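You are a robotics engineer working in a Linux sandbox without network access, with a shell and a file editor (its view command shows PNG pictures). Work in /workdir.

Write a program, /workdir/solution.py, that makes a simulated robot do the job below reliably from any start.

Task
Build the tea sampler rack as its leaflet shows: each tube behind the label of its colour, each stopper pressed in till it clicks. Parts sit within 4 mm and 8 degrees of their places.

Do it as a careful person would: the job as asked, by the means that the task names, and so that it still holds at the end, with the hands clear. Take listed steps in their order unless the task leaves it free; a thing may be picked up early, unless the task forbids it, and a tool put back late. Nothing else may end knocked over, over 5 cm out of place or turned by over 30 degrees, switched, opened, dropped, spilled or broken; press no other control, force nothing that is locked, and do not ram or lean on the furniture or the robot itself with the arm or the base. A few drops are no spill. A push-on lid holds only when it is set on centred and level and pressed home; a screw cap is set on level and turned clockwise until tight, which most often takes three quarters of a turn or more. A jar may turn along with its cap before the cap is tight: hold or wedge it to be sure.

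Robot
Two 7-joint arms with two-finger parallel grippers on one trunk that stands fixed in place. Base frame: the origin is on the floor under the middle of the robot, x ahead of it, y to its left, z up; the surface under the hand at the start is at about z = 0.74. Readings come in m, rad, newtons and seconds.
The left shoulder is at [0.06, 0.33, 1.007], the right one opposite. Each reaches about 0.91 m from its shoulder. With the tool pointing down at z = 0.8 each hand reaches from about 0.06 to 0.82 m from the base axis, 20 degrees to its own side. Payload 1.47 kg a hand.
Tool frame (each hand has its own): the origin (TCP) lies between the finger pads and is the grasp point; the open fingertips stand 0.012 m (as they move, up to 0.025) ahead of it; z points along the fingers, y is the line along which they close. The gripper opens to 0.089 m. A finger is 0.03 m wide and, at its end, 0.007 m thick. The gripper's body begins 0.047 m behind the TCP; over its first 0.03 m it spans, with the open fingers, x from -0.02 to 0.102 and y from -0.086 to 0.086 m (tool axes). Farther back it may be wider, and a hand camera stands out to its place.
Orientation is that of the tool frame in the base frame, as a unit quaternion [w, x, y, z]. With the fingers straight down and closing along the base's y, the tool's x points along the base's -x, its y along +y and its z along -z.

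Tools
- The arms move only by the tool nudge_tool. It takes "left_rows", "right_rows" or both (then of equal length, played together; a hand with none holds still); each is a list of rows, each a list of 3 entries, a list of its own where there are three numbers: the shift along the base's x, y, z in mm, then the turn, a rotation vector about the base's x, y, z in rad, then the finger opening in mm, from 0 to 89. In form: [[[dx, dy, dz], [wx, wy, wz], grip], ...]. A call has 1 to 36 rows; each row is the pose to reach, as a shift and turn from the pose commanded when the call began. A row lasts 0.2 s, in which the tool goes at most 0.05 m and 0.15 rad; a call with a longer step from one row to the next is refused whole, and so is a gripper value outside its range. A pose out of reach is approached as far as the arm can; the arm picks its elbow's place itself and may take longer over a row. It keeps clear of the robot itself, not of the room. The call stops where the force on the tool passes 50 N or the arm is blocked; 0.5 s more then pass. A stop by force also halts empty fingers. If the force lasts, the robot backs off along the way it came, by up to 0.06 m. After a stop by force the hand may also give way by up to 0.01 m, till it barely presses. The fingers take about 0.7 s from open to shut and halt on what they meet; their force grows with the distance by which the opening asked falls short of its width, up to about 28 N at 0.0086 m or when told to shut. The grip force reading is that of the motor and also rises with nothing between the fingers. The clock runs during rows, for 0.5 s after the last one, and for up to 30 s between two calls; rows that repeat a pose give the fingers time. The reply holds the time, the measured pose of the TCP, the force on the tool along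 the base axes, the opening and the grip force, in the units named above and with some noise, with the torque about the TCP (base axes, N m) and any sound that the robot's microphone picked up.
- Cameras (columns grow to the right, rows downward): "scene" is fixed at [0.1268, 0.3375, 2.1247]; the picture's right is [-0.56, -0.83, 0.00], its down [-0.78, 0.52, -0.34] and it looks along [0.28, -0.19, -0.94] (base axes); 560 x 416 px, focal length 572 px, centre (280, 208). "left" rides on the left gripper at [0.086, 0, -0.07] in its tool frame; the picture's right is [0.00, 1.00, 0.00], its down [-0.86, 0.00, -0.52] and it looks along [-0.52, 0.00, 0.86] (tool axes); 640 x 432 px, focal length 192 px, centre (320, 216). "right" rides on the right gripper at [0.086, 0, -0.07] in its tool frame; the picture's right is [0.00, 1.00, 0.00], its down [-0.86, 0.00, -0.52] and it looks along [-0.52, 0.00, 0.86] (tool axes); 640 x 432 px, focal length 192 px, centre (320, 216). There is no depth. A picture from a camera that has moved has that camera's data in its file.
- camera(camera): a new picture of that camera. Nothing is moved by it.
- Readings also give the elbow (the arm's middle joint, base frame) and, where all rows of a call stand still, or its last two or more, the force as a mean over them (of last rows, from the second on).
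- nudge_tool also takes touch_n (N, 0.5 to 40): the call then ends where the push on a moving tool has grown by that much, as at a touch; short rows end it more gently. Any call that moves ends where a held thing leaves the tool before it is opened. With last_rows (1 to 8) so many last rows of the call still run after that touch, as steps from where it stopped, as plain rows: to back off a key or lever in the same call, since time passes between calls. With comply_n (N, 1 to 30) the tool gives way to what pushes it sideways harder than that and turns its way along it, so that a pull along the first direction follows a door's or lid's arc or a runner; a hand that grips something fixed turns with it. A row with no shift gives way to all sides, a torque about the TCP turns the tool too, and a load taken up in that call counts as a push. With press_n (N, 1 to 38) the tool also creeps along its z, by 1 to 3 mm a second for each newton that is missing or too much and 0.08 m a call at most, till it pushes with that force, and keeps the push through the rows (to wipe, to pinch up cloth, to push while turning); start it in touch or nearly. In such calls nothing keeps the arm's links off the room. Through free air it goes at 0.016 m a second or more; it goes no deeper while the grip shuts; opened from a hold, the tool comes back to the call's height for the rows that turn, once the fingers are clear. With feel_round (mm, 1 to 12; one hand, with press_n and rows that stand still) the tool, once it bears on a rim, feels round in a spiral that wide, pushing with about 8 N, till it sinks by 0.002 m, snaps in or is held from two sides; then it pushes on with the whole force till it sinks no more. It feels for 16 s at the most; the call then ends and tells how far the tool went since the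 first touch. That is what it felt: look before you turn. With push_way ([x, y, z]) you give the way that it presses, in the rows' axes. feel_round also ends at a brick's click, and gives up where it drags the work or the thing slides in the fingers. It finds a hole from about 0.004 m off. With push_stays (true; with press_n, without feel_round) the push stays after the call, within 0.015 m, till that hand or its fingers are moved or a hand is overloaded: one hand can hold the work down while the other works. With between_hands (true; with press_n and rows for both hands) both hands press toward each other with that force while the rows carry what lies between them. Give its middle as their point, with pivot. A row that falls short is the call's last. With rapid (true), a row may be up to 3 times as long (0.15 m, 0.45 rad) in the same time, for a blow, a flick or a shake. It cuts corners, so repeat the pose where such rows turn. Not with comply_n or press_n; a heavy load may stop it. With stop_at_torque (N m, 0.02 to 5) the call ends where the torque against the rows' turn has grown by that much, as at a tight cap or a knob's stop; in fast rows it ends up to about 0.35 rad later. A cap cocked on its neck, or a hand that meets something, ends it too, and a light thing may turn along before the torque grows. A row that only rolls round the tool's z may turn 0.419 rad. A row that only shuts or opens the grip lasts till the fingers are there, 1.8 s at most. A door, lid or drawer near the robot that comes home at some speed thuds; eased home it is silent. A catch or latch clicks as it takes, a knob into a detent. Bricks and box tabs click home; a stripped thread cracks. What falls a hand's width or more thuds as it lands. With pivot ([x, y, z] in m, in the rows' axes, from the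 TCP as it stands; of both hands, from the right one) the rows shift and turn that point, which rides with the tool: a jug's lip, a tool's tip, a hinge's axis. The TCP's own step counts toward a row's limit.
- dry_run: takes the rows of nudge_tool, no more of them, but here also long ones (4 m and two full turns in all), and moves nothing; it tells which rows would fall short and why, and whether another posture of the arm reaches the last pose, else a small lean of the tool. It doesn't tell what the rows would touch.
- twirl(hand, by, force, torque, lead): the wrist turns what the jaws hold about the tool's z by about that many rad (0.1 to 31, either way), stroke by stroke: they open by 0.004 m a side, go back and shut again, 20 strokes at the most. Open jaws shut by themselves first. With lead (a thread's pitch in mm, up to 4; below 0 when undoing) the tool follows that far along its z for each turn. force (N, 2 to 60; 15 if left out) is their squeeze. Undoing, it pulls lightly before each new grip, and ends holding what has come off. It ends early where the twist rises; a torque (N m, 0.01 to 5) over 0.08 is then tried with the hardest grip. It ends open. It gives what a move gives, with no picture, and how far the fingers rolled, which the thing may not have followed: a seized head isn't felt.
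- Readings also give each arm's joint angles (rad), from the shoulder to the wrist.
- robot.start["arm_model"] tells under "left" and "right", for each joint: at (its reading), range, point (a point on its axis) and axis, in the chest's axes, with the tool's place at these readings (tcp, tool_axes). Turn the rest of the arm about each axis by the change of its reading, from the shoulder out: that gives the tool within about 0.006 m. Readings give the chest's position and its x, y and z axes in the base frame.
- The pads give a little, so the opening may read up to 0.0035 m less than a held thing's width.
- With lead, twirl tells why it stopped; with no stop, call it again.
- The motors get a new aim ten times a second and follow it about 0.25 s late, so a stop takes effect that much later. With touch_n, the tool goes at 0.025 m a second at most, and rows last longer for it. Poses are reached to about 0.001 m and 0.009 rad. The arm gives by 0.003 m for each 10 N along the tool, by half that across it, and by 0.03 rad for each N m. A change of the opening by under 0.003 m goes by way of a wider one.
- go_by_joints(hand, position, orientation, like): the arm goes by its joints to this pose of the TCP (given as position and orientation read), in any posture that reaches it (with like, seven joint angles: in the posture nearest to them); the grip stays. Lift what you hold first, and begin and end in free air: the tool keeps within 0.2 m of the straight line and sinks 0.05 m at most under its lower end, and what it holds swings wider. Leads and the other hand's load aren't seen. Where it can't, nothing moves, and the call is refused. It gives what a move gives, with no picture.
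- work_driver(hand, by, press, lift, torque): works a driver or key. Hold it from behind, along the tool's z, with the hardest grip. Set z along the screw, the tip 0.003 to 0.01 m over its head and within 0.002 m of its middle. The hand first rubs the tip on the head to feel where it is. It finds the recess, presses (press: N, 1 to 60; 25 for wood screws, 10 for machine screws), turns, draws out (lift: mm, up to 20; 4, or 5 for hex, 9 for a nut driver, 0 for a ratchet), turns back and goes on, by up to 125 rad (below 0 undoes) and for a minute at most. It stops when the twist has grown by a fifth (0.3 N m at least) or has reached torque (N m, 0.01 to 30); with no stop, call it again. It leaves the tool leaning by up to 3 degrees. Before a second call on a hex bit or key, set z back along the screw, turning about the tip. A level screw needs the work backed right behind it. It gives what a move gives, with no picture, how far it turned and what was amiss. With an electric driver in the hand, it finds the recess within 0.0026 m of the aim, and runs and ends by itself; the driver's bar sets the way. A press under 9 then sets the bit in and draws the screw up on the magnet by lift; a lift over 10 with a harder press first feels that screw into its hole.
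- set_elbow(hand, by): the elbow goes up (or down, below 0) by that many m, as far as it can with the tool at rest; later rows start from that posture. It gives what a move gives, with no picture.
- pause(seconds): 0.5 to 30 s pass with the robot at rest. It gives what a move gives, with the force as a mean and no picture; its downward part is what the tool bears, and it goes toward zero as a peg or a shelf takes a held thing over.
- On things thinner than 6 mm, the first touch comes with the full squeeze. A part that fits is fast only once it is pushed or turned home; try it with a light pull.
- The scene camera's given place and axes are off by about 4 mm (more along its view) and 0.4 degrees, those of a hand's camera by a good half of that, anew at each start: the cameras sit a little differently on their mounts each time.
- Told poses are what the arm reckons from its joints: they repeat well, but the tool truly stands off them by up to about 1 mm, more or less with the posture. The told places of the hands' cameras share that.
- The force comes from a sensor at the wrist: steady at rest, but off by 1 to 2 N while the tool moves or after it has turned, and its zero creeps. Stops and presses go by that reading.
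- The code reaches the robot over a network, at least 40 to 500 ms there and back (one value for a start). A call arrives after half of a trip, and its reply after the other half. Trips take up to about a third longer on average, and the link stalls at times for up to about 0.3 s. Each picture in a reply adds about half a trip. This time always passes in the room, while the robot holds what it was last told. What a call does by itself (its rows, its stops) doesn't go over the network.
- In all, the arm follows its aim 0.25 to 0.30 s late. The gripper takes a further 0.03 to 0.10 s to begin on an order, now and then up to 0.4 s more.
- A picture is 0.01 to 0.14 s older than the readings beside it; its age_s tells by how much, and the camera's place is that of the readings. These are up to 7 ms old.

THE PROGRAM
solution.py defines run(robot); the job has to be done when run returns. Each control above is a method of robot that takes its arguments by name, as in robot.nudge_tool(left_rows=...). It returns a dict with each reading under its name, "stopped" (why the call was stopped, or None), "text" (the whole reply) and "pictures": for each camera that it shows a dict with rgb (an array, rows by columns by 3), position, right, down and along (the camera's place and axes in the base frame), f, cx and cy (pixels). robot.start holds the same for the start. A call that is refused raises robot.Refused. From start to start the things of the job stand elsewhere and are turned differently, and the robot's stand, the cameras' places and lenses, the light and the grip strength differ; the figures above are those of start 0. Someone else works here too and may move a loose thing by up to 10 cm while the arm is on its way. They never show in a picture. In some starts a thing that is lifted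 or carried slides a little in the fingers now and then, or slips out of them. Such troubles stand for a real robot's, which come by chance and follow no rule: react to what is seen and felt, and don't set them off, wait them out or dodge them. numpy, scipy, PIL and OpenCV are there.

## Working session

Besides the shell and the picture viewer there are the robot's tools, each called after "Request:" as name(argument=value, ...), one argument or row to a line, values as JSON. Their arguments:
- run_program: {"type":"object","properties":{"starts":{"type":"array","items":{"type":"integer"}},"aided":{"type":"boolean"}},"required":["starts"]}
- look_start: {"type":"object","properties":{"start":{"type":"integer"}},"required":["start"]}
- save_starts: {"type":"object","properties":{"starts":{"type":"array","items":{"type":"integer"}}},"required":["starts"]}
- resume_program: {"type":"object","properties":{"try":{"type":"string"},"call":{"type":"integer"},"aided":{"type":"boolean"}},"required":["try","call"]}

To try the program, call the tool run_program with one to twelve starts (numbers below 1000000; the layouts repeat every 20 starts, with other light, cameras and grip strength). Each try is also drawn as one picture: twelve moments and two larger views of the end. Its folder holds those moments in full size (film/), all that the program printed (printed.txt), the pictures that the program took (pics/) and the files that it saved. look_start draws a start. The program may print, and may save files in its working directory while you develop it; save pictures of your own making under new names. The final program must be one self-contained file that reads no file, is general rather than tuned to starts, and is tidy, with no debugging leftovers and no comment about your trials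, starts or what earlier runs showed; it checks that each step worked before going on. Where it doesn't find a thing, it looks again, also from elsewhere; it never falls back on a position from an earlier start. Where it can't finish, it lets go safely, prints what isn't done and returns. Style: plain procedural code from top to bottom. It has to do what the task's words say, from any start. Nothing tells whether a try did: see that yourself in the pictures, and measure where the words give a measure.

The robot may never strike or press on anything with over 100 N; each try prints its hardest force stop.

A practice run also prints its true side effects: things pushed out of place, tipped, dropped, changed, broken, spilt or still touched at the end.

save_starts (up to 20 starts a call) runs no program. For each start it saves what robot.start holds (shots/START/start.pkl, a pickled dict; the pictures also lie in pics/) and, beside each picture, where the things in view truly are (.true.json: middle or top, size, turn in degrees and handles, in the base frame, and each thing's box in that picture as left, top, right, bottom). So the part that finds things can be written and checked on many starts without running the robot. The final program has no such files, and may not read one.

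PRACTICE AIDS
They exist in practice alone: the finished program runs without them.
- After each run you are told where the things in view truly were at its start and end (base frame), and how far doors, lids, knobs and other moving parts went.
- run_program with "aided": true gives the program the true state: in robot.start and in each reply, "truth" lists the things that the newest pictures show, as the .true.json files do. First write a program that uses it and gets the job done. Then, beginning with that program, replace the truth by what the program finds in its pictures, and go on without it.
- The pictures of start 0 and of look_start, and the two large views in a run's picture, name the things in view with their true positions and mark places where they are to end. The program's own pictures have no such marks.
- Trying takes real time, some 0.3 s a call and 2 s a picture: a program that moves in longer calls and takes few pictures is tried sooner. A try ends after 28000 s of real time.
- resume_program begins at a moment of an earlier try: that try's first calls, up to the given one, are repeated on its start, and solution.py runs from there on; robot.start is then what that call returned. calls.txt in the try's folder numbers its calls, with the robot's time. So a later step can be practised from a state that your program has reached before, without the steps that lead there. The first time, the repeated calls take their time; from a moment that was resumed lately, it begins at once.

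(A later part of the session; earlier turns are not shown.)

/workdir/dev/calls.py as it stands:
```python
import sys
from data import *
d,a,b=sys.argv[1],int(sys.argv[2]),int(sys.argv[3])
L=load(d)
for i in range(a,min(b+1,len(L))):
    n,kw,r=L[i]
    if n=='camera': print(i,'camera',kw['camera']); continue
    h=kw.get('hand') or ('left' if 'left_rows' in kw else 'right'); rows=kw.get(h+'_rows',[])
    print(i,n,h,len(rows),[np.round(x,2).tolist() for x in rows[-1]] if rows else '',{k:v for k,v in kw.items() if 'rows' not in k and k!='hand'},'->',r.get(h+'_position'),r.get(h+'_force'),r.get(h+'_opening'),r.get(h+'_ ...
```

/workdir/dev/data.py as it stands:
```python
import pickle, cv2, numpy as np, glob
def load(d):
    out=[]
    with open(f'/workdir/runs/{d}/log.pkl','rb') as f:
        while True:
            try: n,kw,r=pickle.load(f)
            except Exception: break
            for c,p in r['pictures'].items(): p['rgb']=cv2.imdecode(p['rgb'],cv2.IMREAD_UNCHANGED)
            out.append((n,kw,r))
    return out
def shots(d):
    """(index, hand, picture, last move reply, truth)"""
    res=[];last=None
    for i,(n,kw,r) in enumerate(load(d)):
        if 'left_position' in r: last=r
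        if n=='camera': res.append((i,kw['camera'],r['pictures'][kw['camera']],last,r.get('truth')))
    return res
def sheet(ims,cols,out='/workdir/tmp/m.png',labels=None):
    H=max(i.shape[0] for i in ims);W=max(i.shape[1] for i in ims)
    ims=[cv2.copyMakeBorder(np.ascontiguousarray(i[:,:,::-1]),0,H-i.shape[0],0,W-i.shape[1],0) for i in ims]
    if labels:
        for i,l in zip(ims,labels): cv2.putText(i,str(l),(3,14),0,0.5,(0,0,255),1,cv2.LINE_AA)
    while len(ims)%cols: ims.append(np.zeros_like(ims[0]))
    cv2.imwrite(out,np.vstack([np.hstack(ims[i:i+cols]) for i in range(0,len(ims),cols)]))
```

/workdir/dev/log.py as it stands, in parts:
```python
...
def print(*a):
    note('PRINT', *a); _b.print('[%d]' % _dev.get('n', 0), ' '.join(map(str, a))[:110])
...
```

Request:
run_program(
  starts=[1,5,6,7,9,16,17,18],
  aided=true,
)

```text
start 1: the program ran to its end; ended at 1136 s after 349 calls; force stops 0; side effects: none; picture: runs/011_start1/film.png
truly, at the start (base frame, m): slate rack foot middle [0.275, 0.074, 0.751], turned 94.0 degrees; rack post middle [0.336, -0.245, 0.779], turned -96.0 degrees; rack post middle [0.272, -0.291, 0.779], turned -74.0 degrees; rack rail middle [0.447, -0.151, 0.745], turned -68.0 degrees; red sample tube middle [0.472, 0.156, 0.803], turned -71.0 degrees; cream sample tube middle [0.409, 0.165, 0.803], turned -71.0 degrees; green sample tube middle [0.452, 0.212, 0.803], turned -71.0 degrees; yellow sample tube middle [0.39, 0.222, 0.803], turned -71.0 degrees; blue sample tube middle [0.432, 0.269, 0.803], turned -71.0 degrees; tube stopper middle [0.339, -0.333, 0.752], turned -110.0 degrees; tube stopper middle [0.402, -0.353, 0.752], turned 72.0 degrees; tube stopper middle [0.319,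 -0.448, 0.752], turned 97.0 degrees; tube stopper middle [0.499, -0.351, 0.752], turned -84.0 degrees; tube stopper middle [0.371, -0.473, 0.752], turned -82.0 degrees; filling block middle [0.426, 0.203, 0.754], turned -71.0 degrees; leaflet middle [0.678, 0.176, 0.873], turned -99.0 degrees
truly, at the end (base frame, m): slate rack foot middle [0.279, 0.052, 0.751], turned 94.0 degrees; rack post middle [0.287, -0.066, 0.787], turned -52.0 degrees; rack post middle [0.27, 0.17, 0.787], turned 16.0 degrees; rack rail middle [0.279, 0.052, 0.817], turned -86.0 degrees; red sample tube middle [0.285, -0.032, 0.805], turned -74.0 degrees; cream sample tube middle [0.282, 0.01, 0.805], turned -97.0 degrees; green sample tube middle [0.279, 0.052, 0.805], turned -76.0 degrees; yellow sample tube middle [0.276, 0.094, 0.805], turned -75.0 degrees; blue sample tube middle [0.273, 0.136, 0.805], turned -95.0 degrees; tube stopper middle [0.339, -0.333, 0.752], turned -110.0 degrees; tube stopper middle [0.402, -0.353, 0.752], turned 72.0 degrees; tube stopper middle [0.319, -0.448, 0.752], turned 97.0 degrees; tube stopper middle [0.499, -0.351, 0.752], turned -84.0 degrees; tube stopper middle [0.371, -0.473, 0.752], turned -82.0 degrees; filling block middle [0.426, 0.203, 0.754], turned -71.0 degrees; leaflet middle [0.681, -0.32, 0.873], turned 90.0 degrees
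[151] Trouble: the tube does not sit in its place.
[173] Trouble: no hand gets at the tube.
[182] A tube is not seen in its place.
[182] A tube is not seen in its place.
[182] A tube is not seen in its place.
[213] Trouble: there is no tube where one seemed to be.
[237] Trouble: the left hand was stopped: stopped in row 13 (left hand): the force on the tool changed by as much as
[256] Trouble: there is no tube where one seemed to be.
[266] A tube is not seen in its place.
[275] Trouble: the tube is not where it was.
[349] Not done: tube, tube, tube, tube, stopper, stopper, stopper, stopper, stopper
built 4, t=1136, real 2492 s

start 5: the program ran to its end; ended at 1279 s after 434 calls; force stops 0; side effects: none; picture: runs/011_start5/film.png
truly, at the start (base frame, m): slate rack foot middle [0.391, 0.014, 0.751], turned 124.0 degrees; rack post middle [0.37, -0.167, 0.779], turned -92.0 degrees; rack post middle [0.283, -0.231, 0.779], turned -66.0 degrees; rack rail middle [0.534, 0.304, 0.745], turned 87.0 degrees; red sample tube middle [0.44, 0.271, 0.803], turned -56.0 degrees; cream sample tube middle [0.376, 0.265, 0.803], turned -56.0 degrees; green sample tube middle [0.406, 0.321, 0.803], turned -56.0 degrees; yellow sample tube middle [0.343, 0.315, 0.803], turned -56.0 degrees; blue sample tube middle [0.373, 0.371, 0.803], turned -56.0 degrees; tube stopper middle [0.555, -0.146, 0.752], turned -69.0 degrees; tube stopper middle [0.373, -0.257, 0.752], turned -113.0 degrees; tube stopper middle [0.547, -0.328, 0.752], turned -98.0 degrees; tube stopper middle [0.482, -0.181, 0.752], turned -94.0 degrees; tube stopper middle [0.54, -0.203, 0.752], turned -95.0 degrees; filling block middle [0.383, 0.306, 0.754], turned -56.0 degrees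; leaflet middle [0.731, -0.17, 0.873], turned 90.0 degrees
truly, at the end (base frame, m): slate rack foot middle [0.391, 0.014, 0.751], turned 124.0 degrees; rack post middle [0.457, -0.085, 0.787], turned -90.0 degrees; rack post middle [0.325, 0.111, 0.787], turned -167.0 degrees; rack rail middle [0.391, 0.013, 0.817], turned 124.0 degrees; red sample tube middle [0.438, -0.056, 0.805], turned -57.0 degrees; cream sample tube middle [0.414, -0.021, 0.805], turned -57.0 degrees; green sample tube middle [0.391, 0.013, 0.805], turned -57.0 degrees; yellow sample tube middle [0.367, 0.048, 0.805], turned -55.0 degrees; blue sample tube middle [0.344, 0.083, 0.805], turned -57.0 degrees; tube stopper middle [0.344, 0.083, 0.864], turned -111.0 degrees; tube stopper middle [0.438, -0.056, 0.864], turned -93.0 degrees; tube stopper middle [0.367, 0.048, 0.864], turned -137.0 degrees; tube stopper middle [0.414, -0.021, 0.864], turned -106.0 degrees; tube stopper middle [0.391, 0.013, 0.864], turned -136.0 degrees; filling block middle [0.383, 0.306, 0.754], turned -56.0 degrees
[234] A rail is not seen in its place.
[234] A post is not seen in its place.
[234] A post is not seen in its place.
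[240] Trouble: no hand gets at the post.
[250] A stopper is not seen in its place.
[261] Trouble: the left hand was stopped: stopped in row 7 (left hand): the force on the tool changed by as much as 
[278] Trouble: there is no post where one seemed to be.
[299] Trouble: the post is not where it was.
[319] Trouble: the post is not where it was.
[357] Trouble: the post is not where it was.
[380] Trouble: the left hand was stopped: stopped in row 4 (left hand): the force on the tool changed by as much as 
[401] Trouble: the post is not where it was.
[433] Trouble: no hand gets at the post.
[434] Not done: post, post, rail, stopper
built 9, t=1279, real 2487 s

start 6: the program ran to its end; ended at 1318 s after 438 calls; force stops 0; side effects: none; picture: runs/011_start6/film.png
truly, at the start (base frame, m): slate rack foot middle [0.37, -0.037, 0.751], turned -103.0 degrees; rack post middle [0.347, -0.227, 0.779], turned -113.0 degrees; rack post middle [0.256, -0.229, 0.779], turned -52.0 degrees; rack rail middle [0.525, -0.002, 0.745], turned 99.0 degrees; red sample tube middle [0.335, 0.223, 0.803], turned -74.0 degrees; cream sample tube middle [0.273, 0.236, 0.803], turned -74.0 degrees; green sample tube middle [0.318, 0.281, 0.803], turned -74.0 degrees; yellow sample tube middle [0.256, 0.294, 0.803], turned -74.0 degrees; blue sample tube middle [0.301, 0.338, 0.803], turned -74.0 degrees; tube stopper middle [0.393, -0.233, 0.752], turned -105.0 degrees; tube stopper middle [0.387, -0.28, 0.752], turned -92.0 degrees; tube stopper middle [0.331, -0.378, 0.752], turned -137.0 degrees; tube stopper middle [0.531, -0.277, 0.752], turned -85.0 degrees; tube stopper middle [0.533, -0.223, 0.752], turned -75.0 degrees; leaflet middle [0.681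, 0.26, 0.873], turned -89.0 degrees; filling block middle [0.291, 0.273, 0.754], turned -74.0 degrees
truly, at the end (base frame, m): slate rack foot middle [0.37, -0.037, 0.751], turned -103.0 degrees; rack post middle [0.396, 0.078, 0.787], turned -22.0 degrees; rack post middle [0.343, -0.151, 0.787], turned -51.0 degrees; rack rail middle [0.37, -0.036, 0.817], turned 77.0 degrees; red sample tube middle [0.389, 0.046, 0.805], turned -103.0 degrees; cream sample tube middle [0.38, 0.004, 0.805], turned -103.0 degrees; green sample tube middle [0.37, -0.036, 0.805], turned -103.0 degrees; yellow sample tube middle [0.361, -0.077, 0.805], turned -103.0 degrees; blue sample tube middle [0.351, -0.118, 0.805], turned -103.0 degrees; tube stopper middle [0.389, 0.046, 0.864], turned -104.0 degrees; tube stopper middle [0.38, 0.004, 0.864], turned -120.0 degrees; tube stopper middle [0.37, -0.036, 0.864], turned -151.0 degrees; tube stopper middle [0.361, -0.077, 0.864], turned -143.0 degrees; tube stopper middle [0.351, -0.118, 0.864], turned -162.0 degrees; filling block middle [0.291, 0.273, 0.754], turned -74.0 degrees; leaflet middle [0.65, -0.246, 0.873], turned 98.0 degrees
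[231] A rail is not seen in its place.
[231] A post is not seen in its place.
[231] A post is not seen in its place.
[239] Trouble: the left hand was stopped: stopped in row 13 (left hand): the force on the tool changed by as much as
[251] A stopper is not seen in its place.
[251] A stopper is not seen in its place.
[251] A tube is not seen in its place.
[261] Trouble: the post is not where it was.
[283] Trouble: the left hand was stopped: stopped in row 5 (left hand): the force on the tool changed by as much as 
[305] Trouble: the post is not where it was.
[326] Trouble: the right hand was stopped: stopped in row 28 (right hand): the force on the tool changed by as much 
[347] Trouble: the left hand was stopped: stopped in row 5 (left hand): the force on the tool changed by as much as 
[367] Trouble: no hand gets at the post.
[389] Trouble: the left hand was stopped: stopped in row 11 (left hand): the force on the tool changed by as much as
[412] Trouble: the left hand was stopped: stopped in row 10 (left hand): the force on the tool changed by as much as
[435] Trouble: the post is not where it was.
[438] Not done: post, post, rail, tube, stopper, stopper
built 7, t=1317, real 3117 s

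start 7: the program ran to its end; ended at 1192 s after 448 calls; force stops 0; side effects: none; picture: runs/011_start7/film.png
truly, at the start (base frame, m): slate rack foot middle [0.343, -0.094, 0.751], turned -86.0 degrees; rack post middle [0.255, -0.279, 0.779], turned -126.0 degrees; rack post middle [0.244, -0.342, 0.779], turned -71.0 degrees; rack rail middle [0.525, -0.138, 0.745], turned 83.0 degrees; red sample tube middle [0.494, 0.048, 0.803], turned -115.0 degrees; cream sample tube middle [0.456, 0.099, 0.803], turned -115.0 degrees; green sample tube middle [0.519, 0.103, 0.803], turned -115.0 degrees; yellow sample tube middle [0.481, 0.153, 0.803], turned -115.0 degrees; blue sample tube middle [0.544, 0.157, 0.803], turned -115.0 degrees; tube stopper middle [0.302, -0.291, 0.752], turned 6.0 degrees; tube stopper middle [0.521, -0.344, 0.752], turned -95.0 degrees; tube stopper middle [0.321, -0.338, 0.752], turned -93.0 degrees; tube stopper middle [0.452, -0.316, 0.752], turned -111.0 degrees; tube stopper middle [0.398, -0.325, 0.752], turned -127.0 degrees; filling block middle [0.494, 0.114, 0.754], turned -115.0 degrees; leaflet middle [0.681, -0.27, 0.873], turned 90.0 degrees
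truly, at the end (base frame, m): slate rack foot middle [0.343, -0.094, 0.751], turned -86.0 degrees; rack post middle [0.335, 0.024, 0.787], turned 88.0 degrees; rack post middle [0.351, -0.212, 0.787], turned -38.0 degrees; rack rail middle [0.343, -0.093, 0.817], turned 94.0 degrees; red sample tube middle [0.337, -0.01, 0.805], turned -86.0 degrees; cream sample tube middle [0.34, -0.052, 0.805], turned -86.0 degrees; green sample tube middle [0.343, -0.094, 0.805], turned -86.0 degrees; yellow sample tube middle [0.346, -0.136, 0.805], turned -86.0 degrees; blue sample tube middle [0.349, -0.177, 0.805], turned -94.0 degrees; tube stopper middle [0.346, -0.136, 0.864], turned -6.0 degrees; tube stopper middle [0.349, -0.177, 0.864], turned -97.0 degrees; tube stopper middle [0.343, -0.094, 0.864], turned -104.0 degrees; tube stopper middle [0.34, -0.052, 0.864], turned -108.0 degrees; tube stopper middle [0.337, -0.01, 0.864], turned -78.0 degrees; leaflet middle [0.681, -0.27, 0.873], turned 90.0 degrees; mini tea cake middle [0.4, 0.74, 0.75], turned -75.0 degrees
[62] Trouble: the right hand was stopped: stopped in row 17 (right hand): the force on the tool changed by as much 
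[264] A stopper is not seen in its place.
[264] A stopper is not seen in its place.
[264] A tube is not seen in its place.
[264] A rail is not seen in its place.
[264] A post is not seen in its place.
[264] A post is not seen in its place.
[275] Trouble: the left hand was stopped: stopped in row 4 (left hand): the force on the tool changed by as much as 
[285] A tube is not seen in its place.
[300] Trouble: the left hand was stopped: stopped in row 6 (left hand): the force on the tool changed by as much as 
[320] Trouble: no hand gets at the post.
[340] Trouble: the post is not where it was.
[360] Trouble: the left hand was stopped: stopped in row 13 (left hand): the force on the tool changed by as much as
[379] Trouble: no hand gets at the post.
[395] Trouble: no hand gets at the post.
[417] Trouble: the left hand was stopped: stopped in row 4 (left hand): the force on the tool changed by as much as 
[436] Trouble: no hand gets at the post.
[448] Not done: post, post, rail, tube, tube, stopper, stopper
built 6, t=1192, real 3411 s

start 9: the program ran to its end; ended at 1277 s after 438 calls; force stops 0; side effects: none; picture: runs/011_start9/film.png
truly, at the start (base frame, m): slate rack foot middle [0.502, 0.043, 0.751], turned 55.0 degrees; rack post middle [0.519, -0.126, 0.779], turned -104.0 degrees; rack post middle [0.496, -0.219, 0.779], turned -84.0 degrees; rack rail middle [0.657, 0.111, 0.745], turned -91.0 degrees; red sample tube middle [0.456, 0.289, 0.803], turned -125.0 degrees; cream sample tube middle [0.427, 0.345, 0.803], turned -125.0 degrees; green sample tube middle [0.491, 0.338, 0.803], turned -125.0 degrees; yellow sample tube middle [0.462, 0.395, 0.803], turned -125.0 degrees; blue sample tube middle [0.525, 0.388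, 0.803], turned -125.0 degrees; tube stopper middle [0.691, -0.072, 0.752], turned -126.0 degrees; tube stopper middle [0.551, -0.179, 0.752], turned -72.0 degrees; tube stopper middle [0.446, -0.271, 0.752], turned 177.0 degrees; tube stopper middle [0.677, -0.139, 0.752], turned -56.0 degrees; tube stopper middle [0.644, -0.247, 0.752], turned -100.0 degrees; filling block middle [0.468, 0.354, 0.754], turned -125.0 degrees; leaflet middle [0.831, -0.12, 0.873], turned 90.0 degrees
truly, at the end (base frame, m): slate rack foot middle [0.502, 0.043, 0.751], turned 55.0 degrees; rack post middle [0.569, 0.139, 0.787], turned -68.0 degrees; rack post middle [0.435, -0.054, 0.787], turned -68.0 degrees; rack rail middle [0.503, 0.043, 0.817], turned -125.0 degrees; red sample tube middle [0.454, -0.026, 0.805], turned -136.0 degrees; cream sample tube middle [0.478, 0.008, 0.805], turned -136.0 degrees; green sample tube middle [0.502, 0.043, 0.805], turned -136.0 degrees; yellow sample tube middle [0.525, 0.077, 0.805], turned -136.0 degrees; blue sample tube middle [0.55, 0.112, 0.805], turned -136.0 degrees; tube stopper middle [0.691, -0.072, 0.752], turned -126.0 degrees; tube stopper middle [0.551, -0.179, 0.752], turned -72.0 degrees; tube stopper middle [0.446, -0.271, 0.752], turned 177.0 degrees; tube stopper middle [0.677, -0.139, 0.752], turned -56.0 degrees; tube stopper middle [0.644, -0.247, 0.752], turned -100.0 degrees; filling block middle [0.468, 0.354, 0.754], turned -125.0 degrees
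[155] Trouble: the tube does not sit in its place.
[167] A tube is not seen in its place.
[438] Not done: tube, tube, stopper, stopper, stopper, stopper, stopper
built 6, t=1277, real 2240 s

start 16: the program ran to its end; ended at 1344 s after 455 calls; force stops 0; side effects: none; picture: runs/011_start16/film.png
truly, at the start (base frame, m): slate rack foot middle [0.35, 0.079, 0.751], turned 85.0 degrees; rack post middle [0.344, -0.128, 0.779], turned -127.0 degrees; rack post middle [0.346, -0.275, 0.779], turned -79.0 degrees; rack rail middle [0.48, -0.029, 0.745], turned 105.0 degrees; red sample tube middle [0.497, 0.305, 0.803], turned -66.0 degrees; cream sample tube middle [0.433, 0.31, 0.803], turned -66.0 degrees; green sample tube middle [0.472, 0.36, 0.803], turned -66.0 degrees; yellow sample tube middle [0.409, 0.365, 0.803], turned -66.0 degrees; blue sample tube middle [0.448, 0.415, 0.803], turned -66.0 degrees; tube stopper middle [0.345, -0.204, 0.752], turned -148.0 degrees; tube stopper middle [0.408, -0.234, 0.752], turned 81.0 degrees; tube stopper middle [0.371, -0.317, 0.752], turned -77.0 degrees; tube stopper middle [0.53, -0.219, 0.752], turned -97.0 degrees; tube stopper middle [0.54, -0.27, 0.752], turned -89.0 degrees; filling block middle [0.447, 0.349, 0.754], turned -66.0 degrees; leaflet middle [0.681, -0.17, 0.873], turned 90.0 degrees
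truly, at the end (base frame, m): slate rack foot middle [0.35, 0.079, 0.751], turned 85.0 degrees; rack post middle [0.34, -0.038, 0.787], turned -116.0 degrees; rack post middle [0.361, 0.197, 0.787], turned 7.0 degrees; rack rail middle [0.351, 0.079, 0.817], turned 85.0 degrees; red sample tube middle [0.483, 0.104, 0.797], turned -92.0 degrees; cream sample tube middle [0.347, 0.037, 0.805], turned -95.0 degrees; green sample tube middle [0.35, 0.079, 0.805], turned -96.0 degrees; yellow sample tube middle [0.354, 0.121, 0.805], turned -94.0 degrees; blue sample tube middle [0.358, 0.163, 0.805], turned -95.0 degrees; tube stopper middle [0.347, 0.037, 0.864], turned 177.0 degrees; tube stopper middle [0.483, 0.104, 0.856], turned 65.0 degrees; tube stopper middle [0.35, 0.079, 0.864], turned -83.0 degrees; tube stopper middle [0.354, 0.121, 0.864], turned -176.0 degrees; tube stopper middle [0.484, -0.109, 0.754], turned -138.0 degrees; filling block middle [0.447, 0.349, 0.754], turned -66.0 degrees; leaflet middle [0.7, 0.313, 0.873], turned -94.0 degrees
[65] Trouble: the rail slipped out of the fingers.
[247] Trouble: the stopper slipped out of the fingers.
[258] A stopper is not seen in its place.
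[258] A stopper is not seen in its place.
[258] A tube is not seen in its place.
[264] Trouble: there is no tube where one seemed to be.
[281] Trouble: there is no tube where one seemed to be.
[346] Trouble: the right hand was stopped: stopped in row 9 (right hand): the force on the tool changed by as much a
[356] A stopper is not seen in its place.
[356] A stopper is not seen in its place.
[356] A rail is not seen in its place.
[356] A post is not seen in its place.
[356] A post is not seen in its place.
[366] Trouble: the left hand was stopped: stopped in row 6 (left hand): the force on the tool changed by as much as 
[376] A tube is not seen in its place.
[376] A tube is not seen in its place.
[387] Trouble: the left hand was stopped: stopped in row 7 (left hand): the force on the tool changed by as much as 
[406] Trouble: there is no post where one seemed to be.
[422] Trouble: there is no post where one seemed to be.
[442] Trouble: the left hand was stopped: stopped in row 5 (left hand): the force on the tool changed by as much as 
[455] Not done: post, post, rail, tube, tube, tube, stopper, stopper, stopper, stopper, stopper
built 2, t=1344, real 3749 s

start 17: the program ran to its end; ended at 1268 s after 432 calls; force stops 0; side effects: none; picture: runs/011_start17/film.png
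truly, at the start (base frame, m): slate rack foot middle [0.364, 0.029, 0.751], turned 82.0 degrees; rack post middle [0.312, -0.147, 0.779], turned -95.0 degrees; rack post middle [0.338, -0.204, 0.779], turned -63.0 degrees; rack rail middle [0.536, -0.007, 0.745], turned 60.0 degrees; red sample tube middle [0.476, 0.275, 0.803], turned -98.0 degrees; cream sample tube middle [0.425, 0.313, 0.803], turned -98.0 degrees; green sample tube middle [0.484, 0.335, 0.803], turned -98.0 degrees; yellow sample tube middle [0.433, 0.372, 0.803], turned -98.0 degrees; blue sample tube middle [0.493, 0.394, 0.803], turned -98.0 degrees; tube stopper middle [0.452, -0.17, 0.752], turned -75.0 degrees; tube stopper middle [0.578, -0.193, 0.752], turned -95.0 degrees; tube stopper middle [0.397, -0.318, 0.752], turned -97.0 degrees; tube stopper middle [0.529, -0.186, 0.752], turned -64.0 degrees; tube stopper middle [0.528, -0.263, 0.752], turned -92.0 degrees; filling block middle [0.457, 0.339, 0.754], turned -98.0 degrees; leaflet middle [0.742, 0.274, 0.873], turned -91.0 degrees
truly, at the end (base frame, m): slate rack foot middle [0.364, 0.029, 0.751], turned 82.0 degrees; rack post middle [0.348, -0.089, 0.787], turned -104.0 degrees; rack post middle [0.38, 0.146, 0.787], turned 4.0 degrees; rack rail middle [0.365, 0.028, 0.817], turned 82.0 degrees; red sample tube middle [0.353, -0.055, 0.805], turned -98.0 degrees; cream sample tube middle [0.359, -0.013, 0.805], turned -98.0 degrees; green sample tube middle [0.364, 0.029, 0.805], turned -98.0 degrees; yellow sample tube middle [0.37, 0.07, 0.805], turned -98.0 degrees; blue sample tube middle [0.376, 0.112, 0.805], turned -98.0 degrees; tube stopper middle [0.359, -0.013, 0.864], turned -112.0 degrees; tube stopper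 middle [0.376, 0.112, 0.864], turned -148.0 degrees; tube stopper middle [0.353, -0.055, 0.864], turned -105.0 degrees; tube stopper middle [0.37, 0.07, 0.864], turned -132.0 degrees; tube stopper middle [0.364, 0.029, 0.864], turned -114.0 degrees; filling block middle [0.457, 0.339, 0.754], turned -98.0 degrees
[241] A rail is not seen in its place.
[241] A post is not seen in its place.
[241] A post is not seen in its place.
[249] Trouble: the left hand was stopped: stopped in row 13 (left hand): the force on the tool changed by as much as
[261] A stopper is not seen in its place.
[261] A stopper is not seen in its place.
[261] A stopper is not seen in its place.
[261] A tube is not seen in its place.
[261] A tube is not seen in its place.
[261] A tube is not seen in its place.
[270] Trouble: the left hand was stopped: stopped in row 10 (left hand): the force on the tool changed by as much as
[289] Trouble: no hand gets at the post.
[310] Trouble: the post is not where it was.
[328] Trouble: no hand gets at the post.
[344] Trouble: there is no post where one seemed to be.
[365] Trouble: the left hand was stopped: stopped in row 11 (left hand): the force on the tool changed by as much as
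[384] Trouble: the left hand was stopped: stopped in row 9 (left hand): the force on the tool changed by as much as 
[407] Trouble: the left hand was stopped: stopped in row 3 (left hand): the force on the tool changed by as much as 
[429] Trouble: the left hand was stopped: stopped in row 12 (left hand): the force on the tool changed by as much as
[432] Not done: post, post, rail, tube, tube, tube, stopper, stopper, stopper
built 4, t=1268, real 3798 s

start 18: the program ran to its end; ended at 557 s after 184 calls; force stops 0; side effects: ws post0 on the floor; picture: runs/011_start18/film.png
truly, at the start (base frame, m): slate rack foot middle [0.495, -0.048, 0.751], turned -134.0 degrees; rack post middle [0.451, -0.212, 0.779], turned -62.0 degrees; rack post middle [0.496, -0.268, 0.779], turned -126.0 degrees; rack rail middle [0.68, -0.026, 0.745], turned -89.0 degrees; red sample tube middle [0.687, 0.164, 0.803], turned -98.0 degrees; cream sample tube middle [0.636, 0.201, 0.803], turned -98.0 degrees; green sample tube middle [0.695, 0.223, 0.803], turned -98.0 degrees; yellow sample tube middle [0.644, 0.26, 0.803], turned -98.0 degrees; blue sample tube middle [0.704, 0.282, 0.803], turned -98.0 degrees; tube stopper middle [0.613, -0.207, 0.752], turned -82.0 degrees; tube stopper middle [0.673, -0.19, 0.752], turned 86.0 degrees; tube stopper middle [0.454, -0.357, 0.752], turned -1.0 degrees; tube stopper middle [0.69, -0.279, 0.752], turned -68.0 degrees; tube stopper middle [0.573, -0.259, 0.752], turned -53.0 degrees; filling block middle [0.668, 0.227, 0.754], turned -98.0 degrees
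truly, at the end (base frame, m): slate rack foot middle [0.495, -0.048, 0.751], turned -134.0 degrees; rack post middle [0.144, 0.426, 0.008], turned 67.0 degrees; rack post middle [0.496, -0.268, 0.779], turned -126.0 degrees; rack rail middle [0.68, -0.026, 0.745], turned -89.0 degrees; red sample tube middle [0.687, 0.164, 0.803], turned -98.0 degrees; cream sample tube middle [0.636, 0.201, 0.803], turned -98.0 degrees; green sample tube middle [0.695, 0.223, 0.803], turned -98.0 degrees; yellow sample tube middle [0.644, 0.26, 0.803], turned -98.0 degrees; blue sample tube middle [0.704, 0.282, 0.803], turned -98.0 degrees; tube stopper middle [0.613, -0.207, 0.752], turned -82.0 degrees; tube stopper middle [0.673, -0.19, 0.752], turned 86.0 degrees; tube stopper middle [0.454, -0.357, 0.752], turned -1.0 degrees; tube stopper middle [0.69, -0.279, 0.752], turned -68.0 degrees; tube stopper middle [0.573, -0.259, 0.752], turned -53.0 degrees
[33] Trouble: the post slipped out of the fingers.
[53] Trouble: there is no post where one seemed to be.
[68] Trouble: there is no post where one seemed to be.
[83] Trouble: there is no post where one seemed to be.
[101] Trouble: there is no post where one seemed to be.
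[116] Trouble: no hand gets at the post.
[131] Trouble: there is no post where one seemed to be.
[147] Trouble: no hand gets at the post.
[183] Trouble: there is no post where one seemed to be.
[184] Not done: post, post, rail, tube, tube, tube, tube, tube, stopper, stopper, stopper, stopper, stopper
built 0, t=557, real 728 s
```

```bash
cd /workdir/runs && for s in 5 6 7 17; do echo "--- $s"; awk -v a=0 '/== stopper \(0.084/{a=1} a' 011_start$s/notes.txt | grep -E "seated|rack rail" | head -12 | cut -c1-150; done; echo; grep -h "seated tube" 011_start*/notes.txt | head -0; for s in 1 5 6 7 9 16 17; do grep -E "seated tube" 011_start$s/notes.txt | head -5 | awk '{printf "%s %s%s | ", $4,$(NF-2),$NF}'; echo; done
```

```text
--- 5
[219] rack rail [0.  0.1] 0.07 deg agree 0.95 of 22
[224] seated stopper None [ 1.  -0.4 -2. ] score 0.97
[234] rack rail [ 0.  -0.8] 0.15 deg agree 0.69 of 195
[234] seated stopper None [0.6 0.6 0.7] score 0.95
[234] seated stopper None [0.1 1.2 0.5] score 0.74
[234] seated stopper None [0.7 0.6 0. ] score 0.91
[234] seated stopper None [ 0.9  0.9 -0.2] score 0.80
[234] seated stopper None [0.4 0.3 1.3] score 0.89
[234] seated rail [[0.2, 4.0, -5.6], [-2.8, 2.4, -2.1]] agree 0.78
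[234] seated post None [-0.2  0.7 -5.7] score 0.19
[234] seated post None [ 0.8 -0.1 -5.7] score 0.15
[250] seated stopper None [-0.5  0.3  0.4] score 0.42
--- 6
[216] rack rail [ 0.  -0.1] -0.01 deg agree 0.92 of 24
[221] seated stopper None [-1.  -0.6 -0.1] score 0.96
[231] rack rail [-0.5 -0.2] 0.15 deg agree 0.62 of 176
[231] seated stopper None [-0.4  0.6  0.3] score 0.96
[231] seated stopper None [-0.1  0.6  0.4] score 0.84
[231] seated stopper None [-0.8  0.5  0.3] score 0.83
[231] seated stopper None [-0.3  0.1 -0.7] score 0.66
[231] seated stopper None [-0.2  0.8 -0.3] score 0.68
[231] seated rail [[-1.2, -5.3, -4.7], [-2.1, -5.0, -6.6]] agree 0.79
[231] seated post None [ 0.6 -1.9 -5. ] score 0.19
[231] seated post None [-1.6  1.8 -6.4] score 0.13
[251] seated stopper None [-0.5  1.3  3.2] score 0.58
--- 7
[250] rack rail [0.2 0.1] 0.20 deg agree 1.00 of 23
[255] seated stopper None [ 0.6 -0.9 -1.5] score 0.97
[264] rack rail [ 3.3 -2.3] -1.35 deg agree 0.55 of 73
[264] rack rail [ 0.5 -1.2] 0.53 deg agree 0.53 of 70
[264] rack rail [ 1.2 -1.2] 0.64 deg agree 0.40 of 90
[264] rack rail [  4.3 -13.7] -1.27 deg agree 0.54 of 79
[264] rack rail [ 2.8 -2.9] -3.44 deg agree 0.33 of 92
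[264] rack rail [3.2 3.1] -1.92 deg agree 0.38 of 58
[264] rack rail [0. 0.] 0.00 deg agree 0.00 of 11
[264] rack rail [-0.2  0.8] -1.02 deg agree 0.35 of 88
[264] rack rail [4.6 1.5] -1.74 deg agree 0.28 of 88
[264] seated stopper None [-0.1  0.7  0.5] score 0.86
--- 17
[226] rack rail [-0.1  0. ] -0.02 deg agree 0.94 of 18
[231] seated stopper None [-1.1 -0.6 -1.9] score 0.99
[241] rack rail [ 0.5 -0.7] -0.16 deg agree 0.61 of 204
[241] seated stopper None [-0.   0.7  1.2] score 0.92
[241] seated stopper None [-0.9  0.7 -0.7] score 0.70
[241] seated stopper None [-0.1  0.9  0.5] score 0.86
[241] seated stopper None [-0.   0.   0.6] score 0.81
[241] seated stopper None [ 0.6 -0.2  0.9] score 0.83
[241] seated rail [[-0.5, 0.7, -1.8], [-0.6, 0.9, -11.4]] agree 0.64
[241] seated post None [-1.6  1.8 -6.9] score 0.09
[241] seated post None [-0.1 -0.9 -5. ] score 0.16
[261] seated stopper None [-0.6  0.3  2. ] score 0.68

red 0.5]0.38 | cream -0.8]0.19 | green 0.2]0.23 | yellow 0.8]0.49 | blue -3.4]0.08 | 
red 1.3]0.47 | cream 2.4]0.66 | green 0.7]0.40 | yellow 1.4]0.51 | blue -0.6]0.22 | 
red 0.8]0.42 | cream 1.6]0.41 | green -0.1]0.27 | yellow 1.1]0.55 | blue ]0.16 | 
red ]0.46 | cream 1.5]0.75 | green 0.6]0.41 | yellow 0.8]0.57 | blue -1.1]0.23 | 
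red 1.2]0.37 | cream 1.1]0.45 | green 0.7]0.35 | yellow 1.4]0.59 | blue -6.4]0.13 | 
red 1.5]0.51 | cream 2.5]0.73 | green 0.6]0.39 | yellow 0.7]0.59 | blue -0.4]0.26 | 
red 0.2]0.42 | cream 2.3]0.78 | green 0.3]0.33 | yellow 1.6]0.53 | blue -1.2]0.13 | 
```

```bash
cd /workdir/runs && sed -n 1,14p 011_start18/notes.txt | cut -c1-260; echo; grep -n -B8 -A3 "PRINT Trouble: the right hand was stopped" 011_start7/notes.txt | head -14 | cut -c1-200; echo; grep -E "rack (foot|rail)|feel|lean" 011_start1/notes.txt | head -24 | cut -c1-150
```

```text
[11] survey ['red', 'cream', 'green', 'yellow', 'blue'] [('bloc', '', [0.659, 0.228], 0.0, ''), ('tube', 'red', [0.675, 0.164], 0.45, ''), ('tube', 'cream', [0.626, 0.204], 0.57, ''), ('tube', 'green', [0.686, 0.223], 0.62, ''), ('tube', 'yellow', [0.637, 0.26
[18] calibrated left [ 0.3  1.1 -2.4 -0.6 -2.  -1.7] agree 1.00
[25] calibrated right [-1.5 -0.3  0.9  0.7 -0.1  1.1] agree 1.00
[25] == post (-0.1185, 0.0) t=58
[28] post  [-0.3 -1.6] agree 1.00 of 95 score 1.00
[28] pick post right turn 1.61 lean 0.00 cost 0.12 [0.431, -0.058, -0.133, 2.416, -0.01, 0.782, -1.529]
[30] post  [ 0.  -0.3] agree 0.91 of 95 score 1.00
[31] opening 0.0155
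[33] PRINT Trouble: the post slipped out of the fingers.
[34]    t=77.5 heard=thud stopped=None
[45] stray? post None [ 0.438 -0.074  0.748] tilt 121 score 0.79 False
[45] stray? post None [ 0.653 -0.143  0.773] tilt 54 score 0.56 True
[45] survey ['red', 'cream', 'green', 'yellow', 'blue'] [('bloc', '', [0.664, 0.226], 0.0, ''), ('tube', 'red', [0.68, 0.162], 0.62, ''), ('tube', 'cream', [0.631, 0.202], 0.62, ''), ('tube', 'green', [0.691, 0.221], 0.76, ''), ('tube', 'yellow', [0.641, 0.261
[53] TRUTH [('ck post', [0.144, 0.426, 0.008], 90)]

29-[54]    t=107.4 heard=None stopped=stopped in row 10 (right hand): the force on the tool changed by as much as was asked; the commanded
30-[54] lower [ 0.9 -0.1  1.5] sag [-0.3 -0.5] [0.8, 0.0, 0.6] True None
31-[57] TRUTH seat post [ 3.6 -2.4  0. ] tilt 0
32-[57] seated post None [ 0.1  0.1 -0.6] score 1.00
33-[57] == rail (0.0, 0.0) t=110
34-[60] rail  [-7.4  0.3] agree 0.93 of 250 
35-[60] pick rail right turn 2.07 lean 0.00 cost 1.25 [2.396, -0.869, -1.801, 1.993, -0.96, 1.129, -0.442]
36-[62]    t=122.3 heard=None stopped=stopped in row 17 (right hand): the force on the tool changed by as much as was asked; the commanded
37:[62] PRINT Trouble: the right hand was stopped: stopped in row 17 (right hand): the force on the tool changed by as much as was asked; the commanded pose now lies on the row's line, as far along as
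38-[73] seated post None [ 1.7 -0.3 -0.1] score 0.96
39-[73] seated post None [ 1.9 -1.2 -0.2] score 0.98
40-[73] stray? rail None [ 0.47  -0.159  0.747] tilt 1 score 0.67 True

[28] pick post right turn 1.61 lean 0.00 cost 0.13 [0.52, -0.508, -0.227, 2.81, -0.154, 0.834, -1.407]
[35] rack foot [-0.1  0.2] 0.05 deg agree 1.00 of 93
[38] lean [-1.8, -2.2, 4.6] [0.2849, -0.0423, 0.8211]
[39] feel  None [[-0.0036, -0.0018, -0.0007]]
[45] pick post right turn 1.50 lean 0.00 cost 0.27 [0.401, -0.894, -0.246, 3.012, -0.227, 1.023, -1.471]
[52] rack foot [-0.9 -2.3] -0.58 deg agree 1.00 of 115
[55] lean [-0.3, -1.6, 3.5] [0.2661, 0.191, 0.8216]
[56] feel  it sank and bears again, or is held from two side None [[-0.0004, -0.0014, -0.0134]]
[62] pick rail right turn 1.61 lean 0.00 cost 0.14 [0.651, 0.056, -0.222, 2.4, 0.016, 0.684, -1.541]
[68] rack foot [ 0.5 -0. ] -0.01 deg agree 1.00 of 58
[79] pick tube left turn 2.32 lean 0.00 cost 0.29 [0.272, -0.01, 0.133, 2.224, 0.007, 0.925, -0.834]
[86] rack rail [-0.7 -0.1] -0.05 deg agree 0.95 of 21
[94] pick tube left turn 2.35 lean 0.00 cost 0.17 [0.288, -0.215, 0.147, 2.436, 0.047, 0.915, -0.834]
[101] rack rail [-0.3 -0.6] 0.20 deg agree 0.95 of 41
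[109] pick tube left turn 2.20 lean 0.00 cost 0.20 [0.225, -0.131, 0.065, 2.356, 0.014, 0.915, -0.955]
[116] rack rail [0.1 0.1] -0.07 deg agree 0.92 of 50
[124] pick tube left turn 2.23 lean 0.00 cost 0.10 [0.243, -0.353, 0.072, 2.562, 0.04, 0.927, -0.955]
[131] rack rail [-0.3 -0. ] 0.04 deg agree 0.93 of 41
[139] pick tube left turn 2.07 lean 0.00 cost 0.07 [0.188, -0.241, -0.026, 2.464, -0.002, 0.915, -1.072]
[146] rack rail [-0.  -0.3] 0.01 deg agree 0.86 of 42
[162] rack rail [-0.1  0.1] -0.19 deg agree 0.61 of 170
[173] brush left [1. 0. 0.] [0.297 0.101 0.803] yaw 0.00 lean 0.00 cost 12.34
[182] rack rail [-0.4  0.5] 0.11 deg agree 0.72 of 58
[189] brush left [-1.  0.  0.] [0.62  0.205 0.885] yaw 3.14 lean 0.00 cost 4.94
```

```bash
cd /workdir/dev && python3 calls.py 011_start18 31 36 | cut -c1-260; python3 calls.py 011_start16 63 67| cut -c1-260; python3 calls.py 011_start16 245 249| cut -c1-260; grep -n -A14 "rail slipped" ../runs/011_start16/notes.txt | cut -c1-220; python3 - <<'E'
from data import *
L=load('011_start18')
for i in (33,):
    print([np.round(r[0]).tolist() for r in L[i][1]['right_rows']]); print(L[i][2]['text'][:700])
for i in range(34,50):
    if L[i][0]=='camera': print(i,L[i-1][2].get('t'),[(t['centre'],t['tilt']) for t in L[i][2]['truth'] if 'post' in t['name']])
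E
```

```text
31 nudge_tool right 1 [[0.0, 0.0, 0.0], [0.0, 0.0, 0.0], 0.0] {} -> [0.4504, -0.2114, 0.7996] [-0.1, 0.1, 0.2] 0.0155  [('t', '71.2'), ("right joints allow a turn about the tool's z of", '[4.712, -1.396]')]
32 nudge_tool right 4 [[0.0, 0.0, 40.0], [0.0, 0.0, 0.0], 0.0] {} -> [0.4504, -0.2115, 0.84] [0.0, -0.2, -0.4] 0.0155  [('t', '72.7'), ("right joints allow a turn about the tool's z of", '[4.538, -1.396]')]
33 nudge_tool right 14 [[126.31, 248.56, 1.6], [-0.0, -0.0, 0.79], 0.0] {} -> [0.5767, 0.0369, 0.8413] [-0.3, 0.3, -0.4] 0.0  [('t', '76.3'), ("right joints allow a turn about the tool's z of", '[5.585, -1.222]')]
34 nudge_tool right 1 [[0.0, 0.0, 0.0], [0.0, 0.0, 0.0], 14.0] {} -> [0.5766, 0.0371, 0.8413] [-0.1, 0.2, 0.4] 0.014  [('t', '77.5'), ("right joints allow a turn about the tool's z of", '[5.585, -1.222]'), ('heard', 'thud')]
35 nudge_tool right 6 [[0.0, 0.0, 73.37], [0.0, 0.0, 0.0], 14.0] {} -> [0.5771, 0.0375, 0.9149] [-0.2, 0.2, 0.0] 0.014  [('t', '79.4'), ("right joints allow a turn about the tool's z of", '[5.411, -1.222]')]
36 nudge_tool right 14 [[-56.3, -316.66, 145.03], [0.0, 0.0, 0.62], 14.0] {} -> [0.5202, -0.2803, 1.0601] [-0.2, 0.0, 0.1] 0.014  [('t', '83.3'), ("right joints allow a turn about the tool's z of", '[6.109, 0.0]')]
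63 nudge_tool right 1 [[0.0, 0.0, 0.0], [0.0, 0.0, 0.0], 0.0] {} -> [0.479, -0.0305, 0.7664] [-0.1, 0.0, 0.0] 0.042  [('t', '134.2'), ("right joints allow a turn about the tool's z of", '[4.887, -2.443]')]
64 nudge_tool right 4 [[0.0, 0.0, 40.0], [0.0, 0.0, 0.0], 0.0] {} -> [0.4789, -0.0304, 0.8059] [0.0, -0.1, -0.8] 0.042  [('t', '135.9'), ("right joints allow a turn about the tool's z of", '[4.887, -1.92]')]
65 nudge_tool right 12 [[-198.93, 114.58, 110.4], [-0.0, -0.0, -0.35], 0.0] {} -> [0.3564, 0.0393, 0.8677] [0.9, -0.4, -0.6] 0.0  [('t', '138.7'), ("right joints allow a turn about the tool's z of", '[3.84, -2.269]'), ('stopped in row 10 (right hand)', 'the he
66 nudge_tool right 1 [[0.0, 0.0, 0.0], [0.0, -0.0, 0.01], 14.0] {} -> [0.3555, 0.041, 0.8684] [0.1, -0.1, -0.1] 0.014  [('t', '140.4'), ("right joints allow a turn about the tool's z of", '[3.84, -2.269]')]
67 nudge_tool right 5 [[0.0, 0.0, 47.27], [0.0, 0.0, 0.0], 14.0] {} -> [0.3556, 0.0408, 0.9156] [-0.1, -0.1, -0.2] 0.014  [('t', '142.3'), ("right joints allow a turn about the tool's z of", '[3.665, -2.269]')]
245 nudge_tool right 1 [[0.0, 0.0, 0.0], [0.0, 0.0, 0.0], 0.0] {} -> [0.5397, -0.2713, 0.7716] [0.1, -0.2, -0.1] 0.0275  [('t', '553.9'), ("right joints allow a turn about the tool's z of", '[6.283, -1.047]')]
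246 nudge_tool right 4 [[0.0, 0.0, 40.0], [0.0, 0.0, 0.0], 0.0] {} -> [0.5398, -0.2707, 0.8123] [-0.1, -0.1, -0.3] 0.0275  [('t', '555.6'), ("right joints allow a turn about the tool's z of", '[6.283, -0.349]')]
247 nudge_tool right 20 [[-183.25, 433.32, 111.1], [0.0, 0.0, -1.4], 0.0] {} -> [0.4238, 0.0037, 0.8812] [-1.4, 1.1, 0.8] 0.0  [('t', '559.5'), ("right joints allow a turn about the tool's z of", '[4.363, -1.745]'), ('stopped in row 15 (right hand)', 'the held
248 nudge_tool right 1 [[0.0, 0.0, 0.0], [-0.01, 0.01, 0.01], 14.0] {} -> [0.4249, -0.0001, 0.8792] [0.1, -0.6, -0.5] 0.014  [('t', '561.1'), ("right joints allow a turn about the tool's z of", '[4.363, -1.745]')]
249 nudge_tool right 4 [[0.0, 0.0, 33.8], [0.0, 0.0, 0.0], 14.0] {} -> [0.425, -0.0002, 0.9126] [-0.1, -0.6, -0.6] 0.014  [('t', '562.8'), ("right joints allow a turn about the tool's z of", '[4.363, -1.745]')]
38:[65] PRINT Trouble: the rail slipped out of the fingers.
39-[77] seated post None [ 0.1 -0.7 -1.1] score 0.98
40-[77] seated post None [ 0.  -0.1 -1. ] score 0.99
41-[77] stray? rail None [ 0.441 -0.011  0.745] tilt 0 score 1.00 True
42-[77] survey ['red', 'cream', 'green', 'yellow', 'blue'] [('bloc', '', [0.447, 0.349], 0.0, ''), ('tube', 'red', [0.497, 0.306], 0.77, ''), ('tube', 'cream', [0.434, 0.311], 0.89, ''), ('tube', 'green', [0.473, 0.361],
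43-[85] TRUTH []
44-[85] stray? rail None [ 0.441 -0.012  0.745] tilt 0 score 1.00 True
45-[85] == rail (0.0, 0.0) t=190
46-[88] rail  [-0.3 -0.4] agree 1.00 of 249 
47-[88] pick rail right turn 2.10 lean 0.00 cost 0.31 [-0.01, 0.356, 0.742, 2.103, -0.333, 0.798, -0.803]
48-[91] rail  [ 0.2 -0.3] agree 1.00 of 206 
49-[92] opening 0.042
50-[95] TRUTH held rail [ 1.5 -0.1  0.1] tilt 0
51-[95] rack foot [-0.5 -1.4] -0.06 deg agree 1.00 of 63
52-[96] place rail right turn 2.61 cost 0.35 [0.37, 0.278, 0.62, 2.054, -0.215, 0.867, -0.374]
[[0.0, 0.0, 13.0], [0.0, 0.0, 39.0], [0.0, 0.0, 53.0], [6.0, 12.0, 33.0], [19.0, 37.0, 13.0], [32.0, 62.0, 2.0], [44.0, 87.0, 2.0], [57.0, 112.0, 2.0], [69.0, 137.0, 2.0], [82.0, 162.0, 2.0], [95.0, 186.0, 2.0], [107.0, 211.0, 2.0], [120.0, 236.0, 2.0], [126.0, 249.0, 2.0]]
t: 76.3
left_position: [0.3601, 0.4197, 1.0602]
left_orientation: [0.002, -0.561, 0.828, 0.0]
left_force: [2.4, 0.8, 0.1]
left_moment: [-0.11, 0.36, 0.02]
left_opening: 0.0889
left_grasp_force: 0.1
left_joint angles: [0.384, -0.667, -0.482, 2.281, -0.295, 1.471, -1.929]
left_elbow: [-0.065, 0.4069, 1.2661]
right_position: [0.5767, 0.0369, 0.8413]
right_orientation: [0.0, 0.257, 0.966, 0.001]
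right_force: [-0.3, 0.3, -0.4]
right_moment: [-0.04, -0.04, 0.01]
right_opening: 0.0
right_grasp_force: 23.0
right_joint angles: [0.574, 0.681, 0.058, 1.443, -0.04, 1.016, -1.981]
right_elbow: [0.2472, -0.2051, 1.2019]
right joints allow a turn about the tool's z of: [5.585, -1.222]
chest position: [-0.0
37 83.3 [([0.144, 0.426, 0.008], 90), ([0.496, -0.268, 0.779], 0)]
39 86.6 [([0.144, 0.426, 0.008], 90), ([0.496, -0.268, 0.779], 0)]
43 94.6 [([0.144, 0.426, 0.008], 90), ([0.496, -0.268, 0.779], 0)]
45 98.0 [([0.144, 0.426, 0.008], 90), ([0.496, -0.268, 0.779], 0)]
49 124.5 [([0.144, 0.426, 0.008], 90), ([0.496, -0.268, 0.779], 0)]
```

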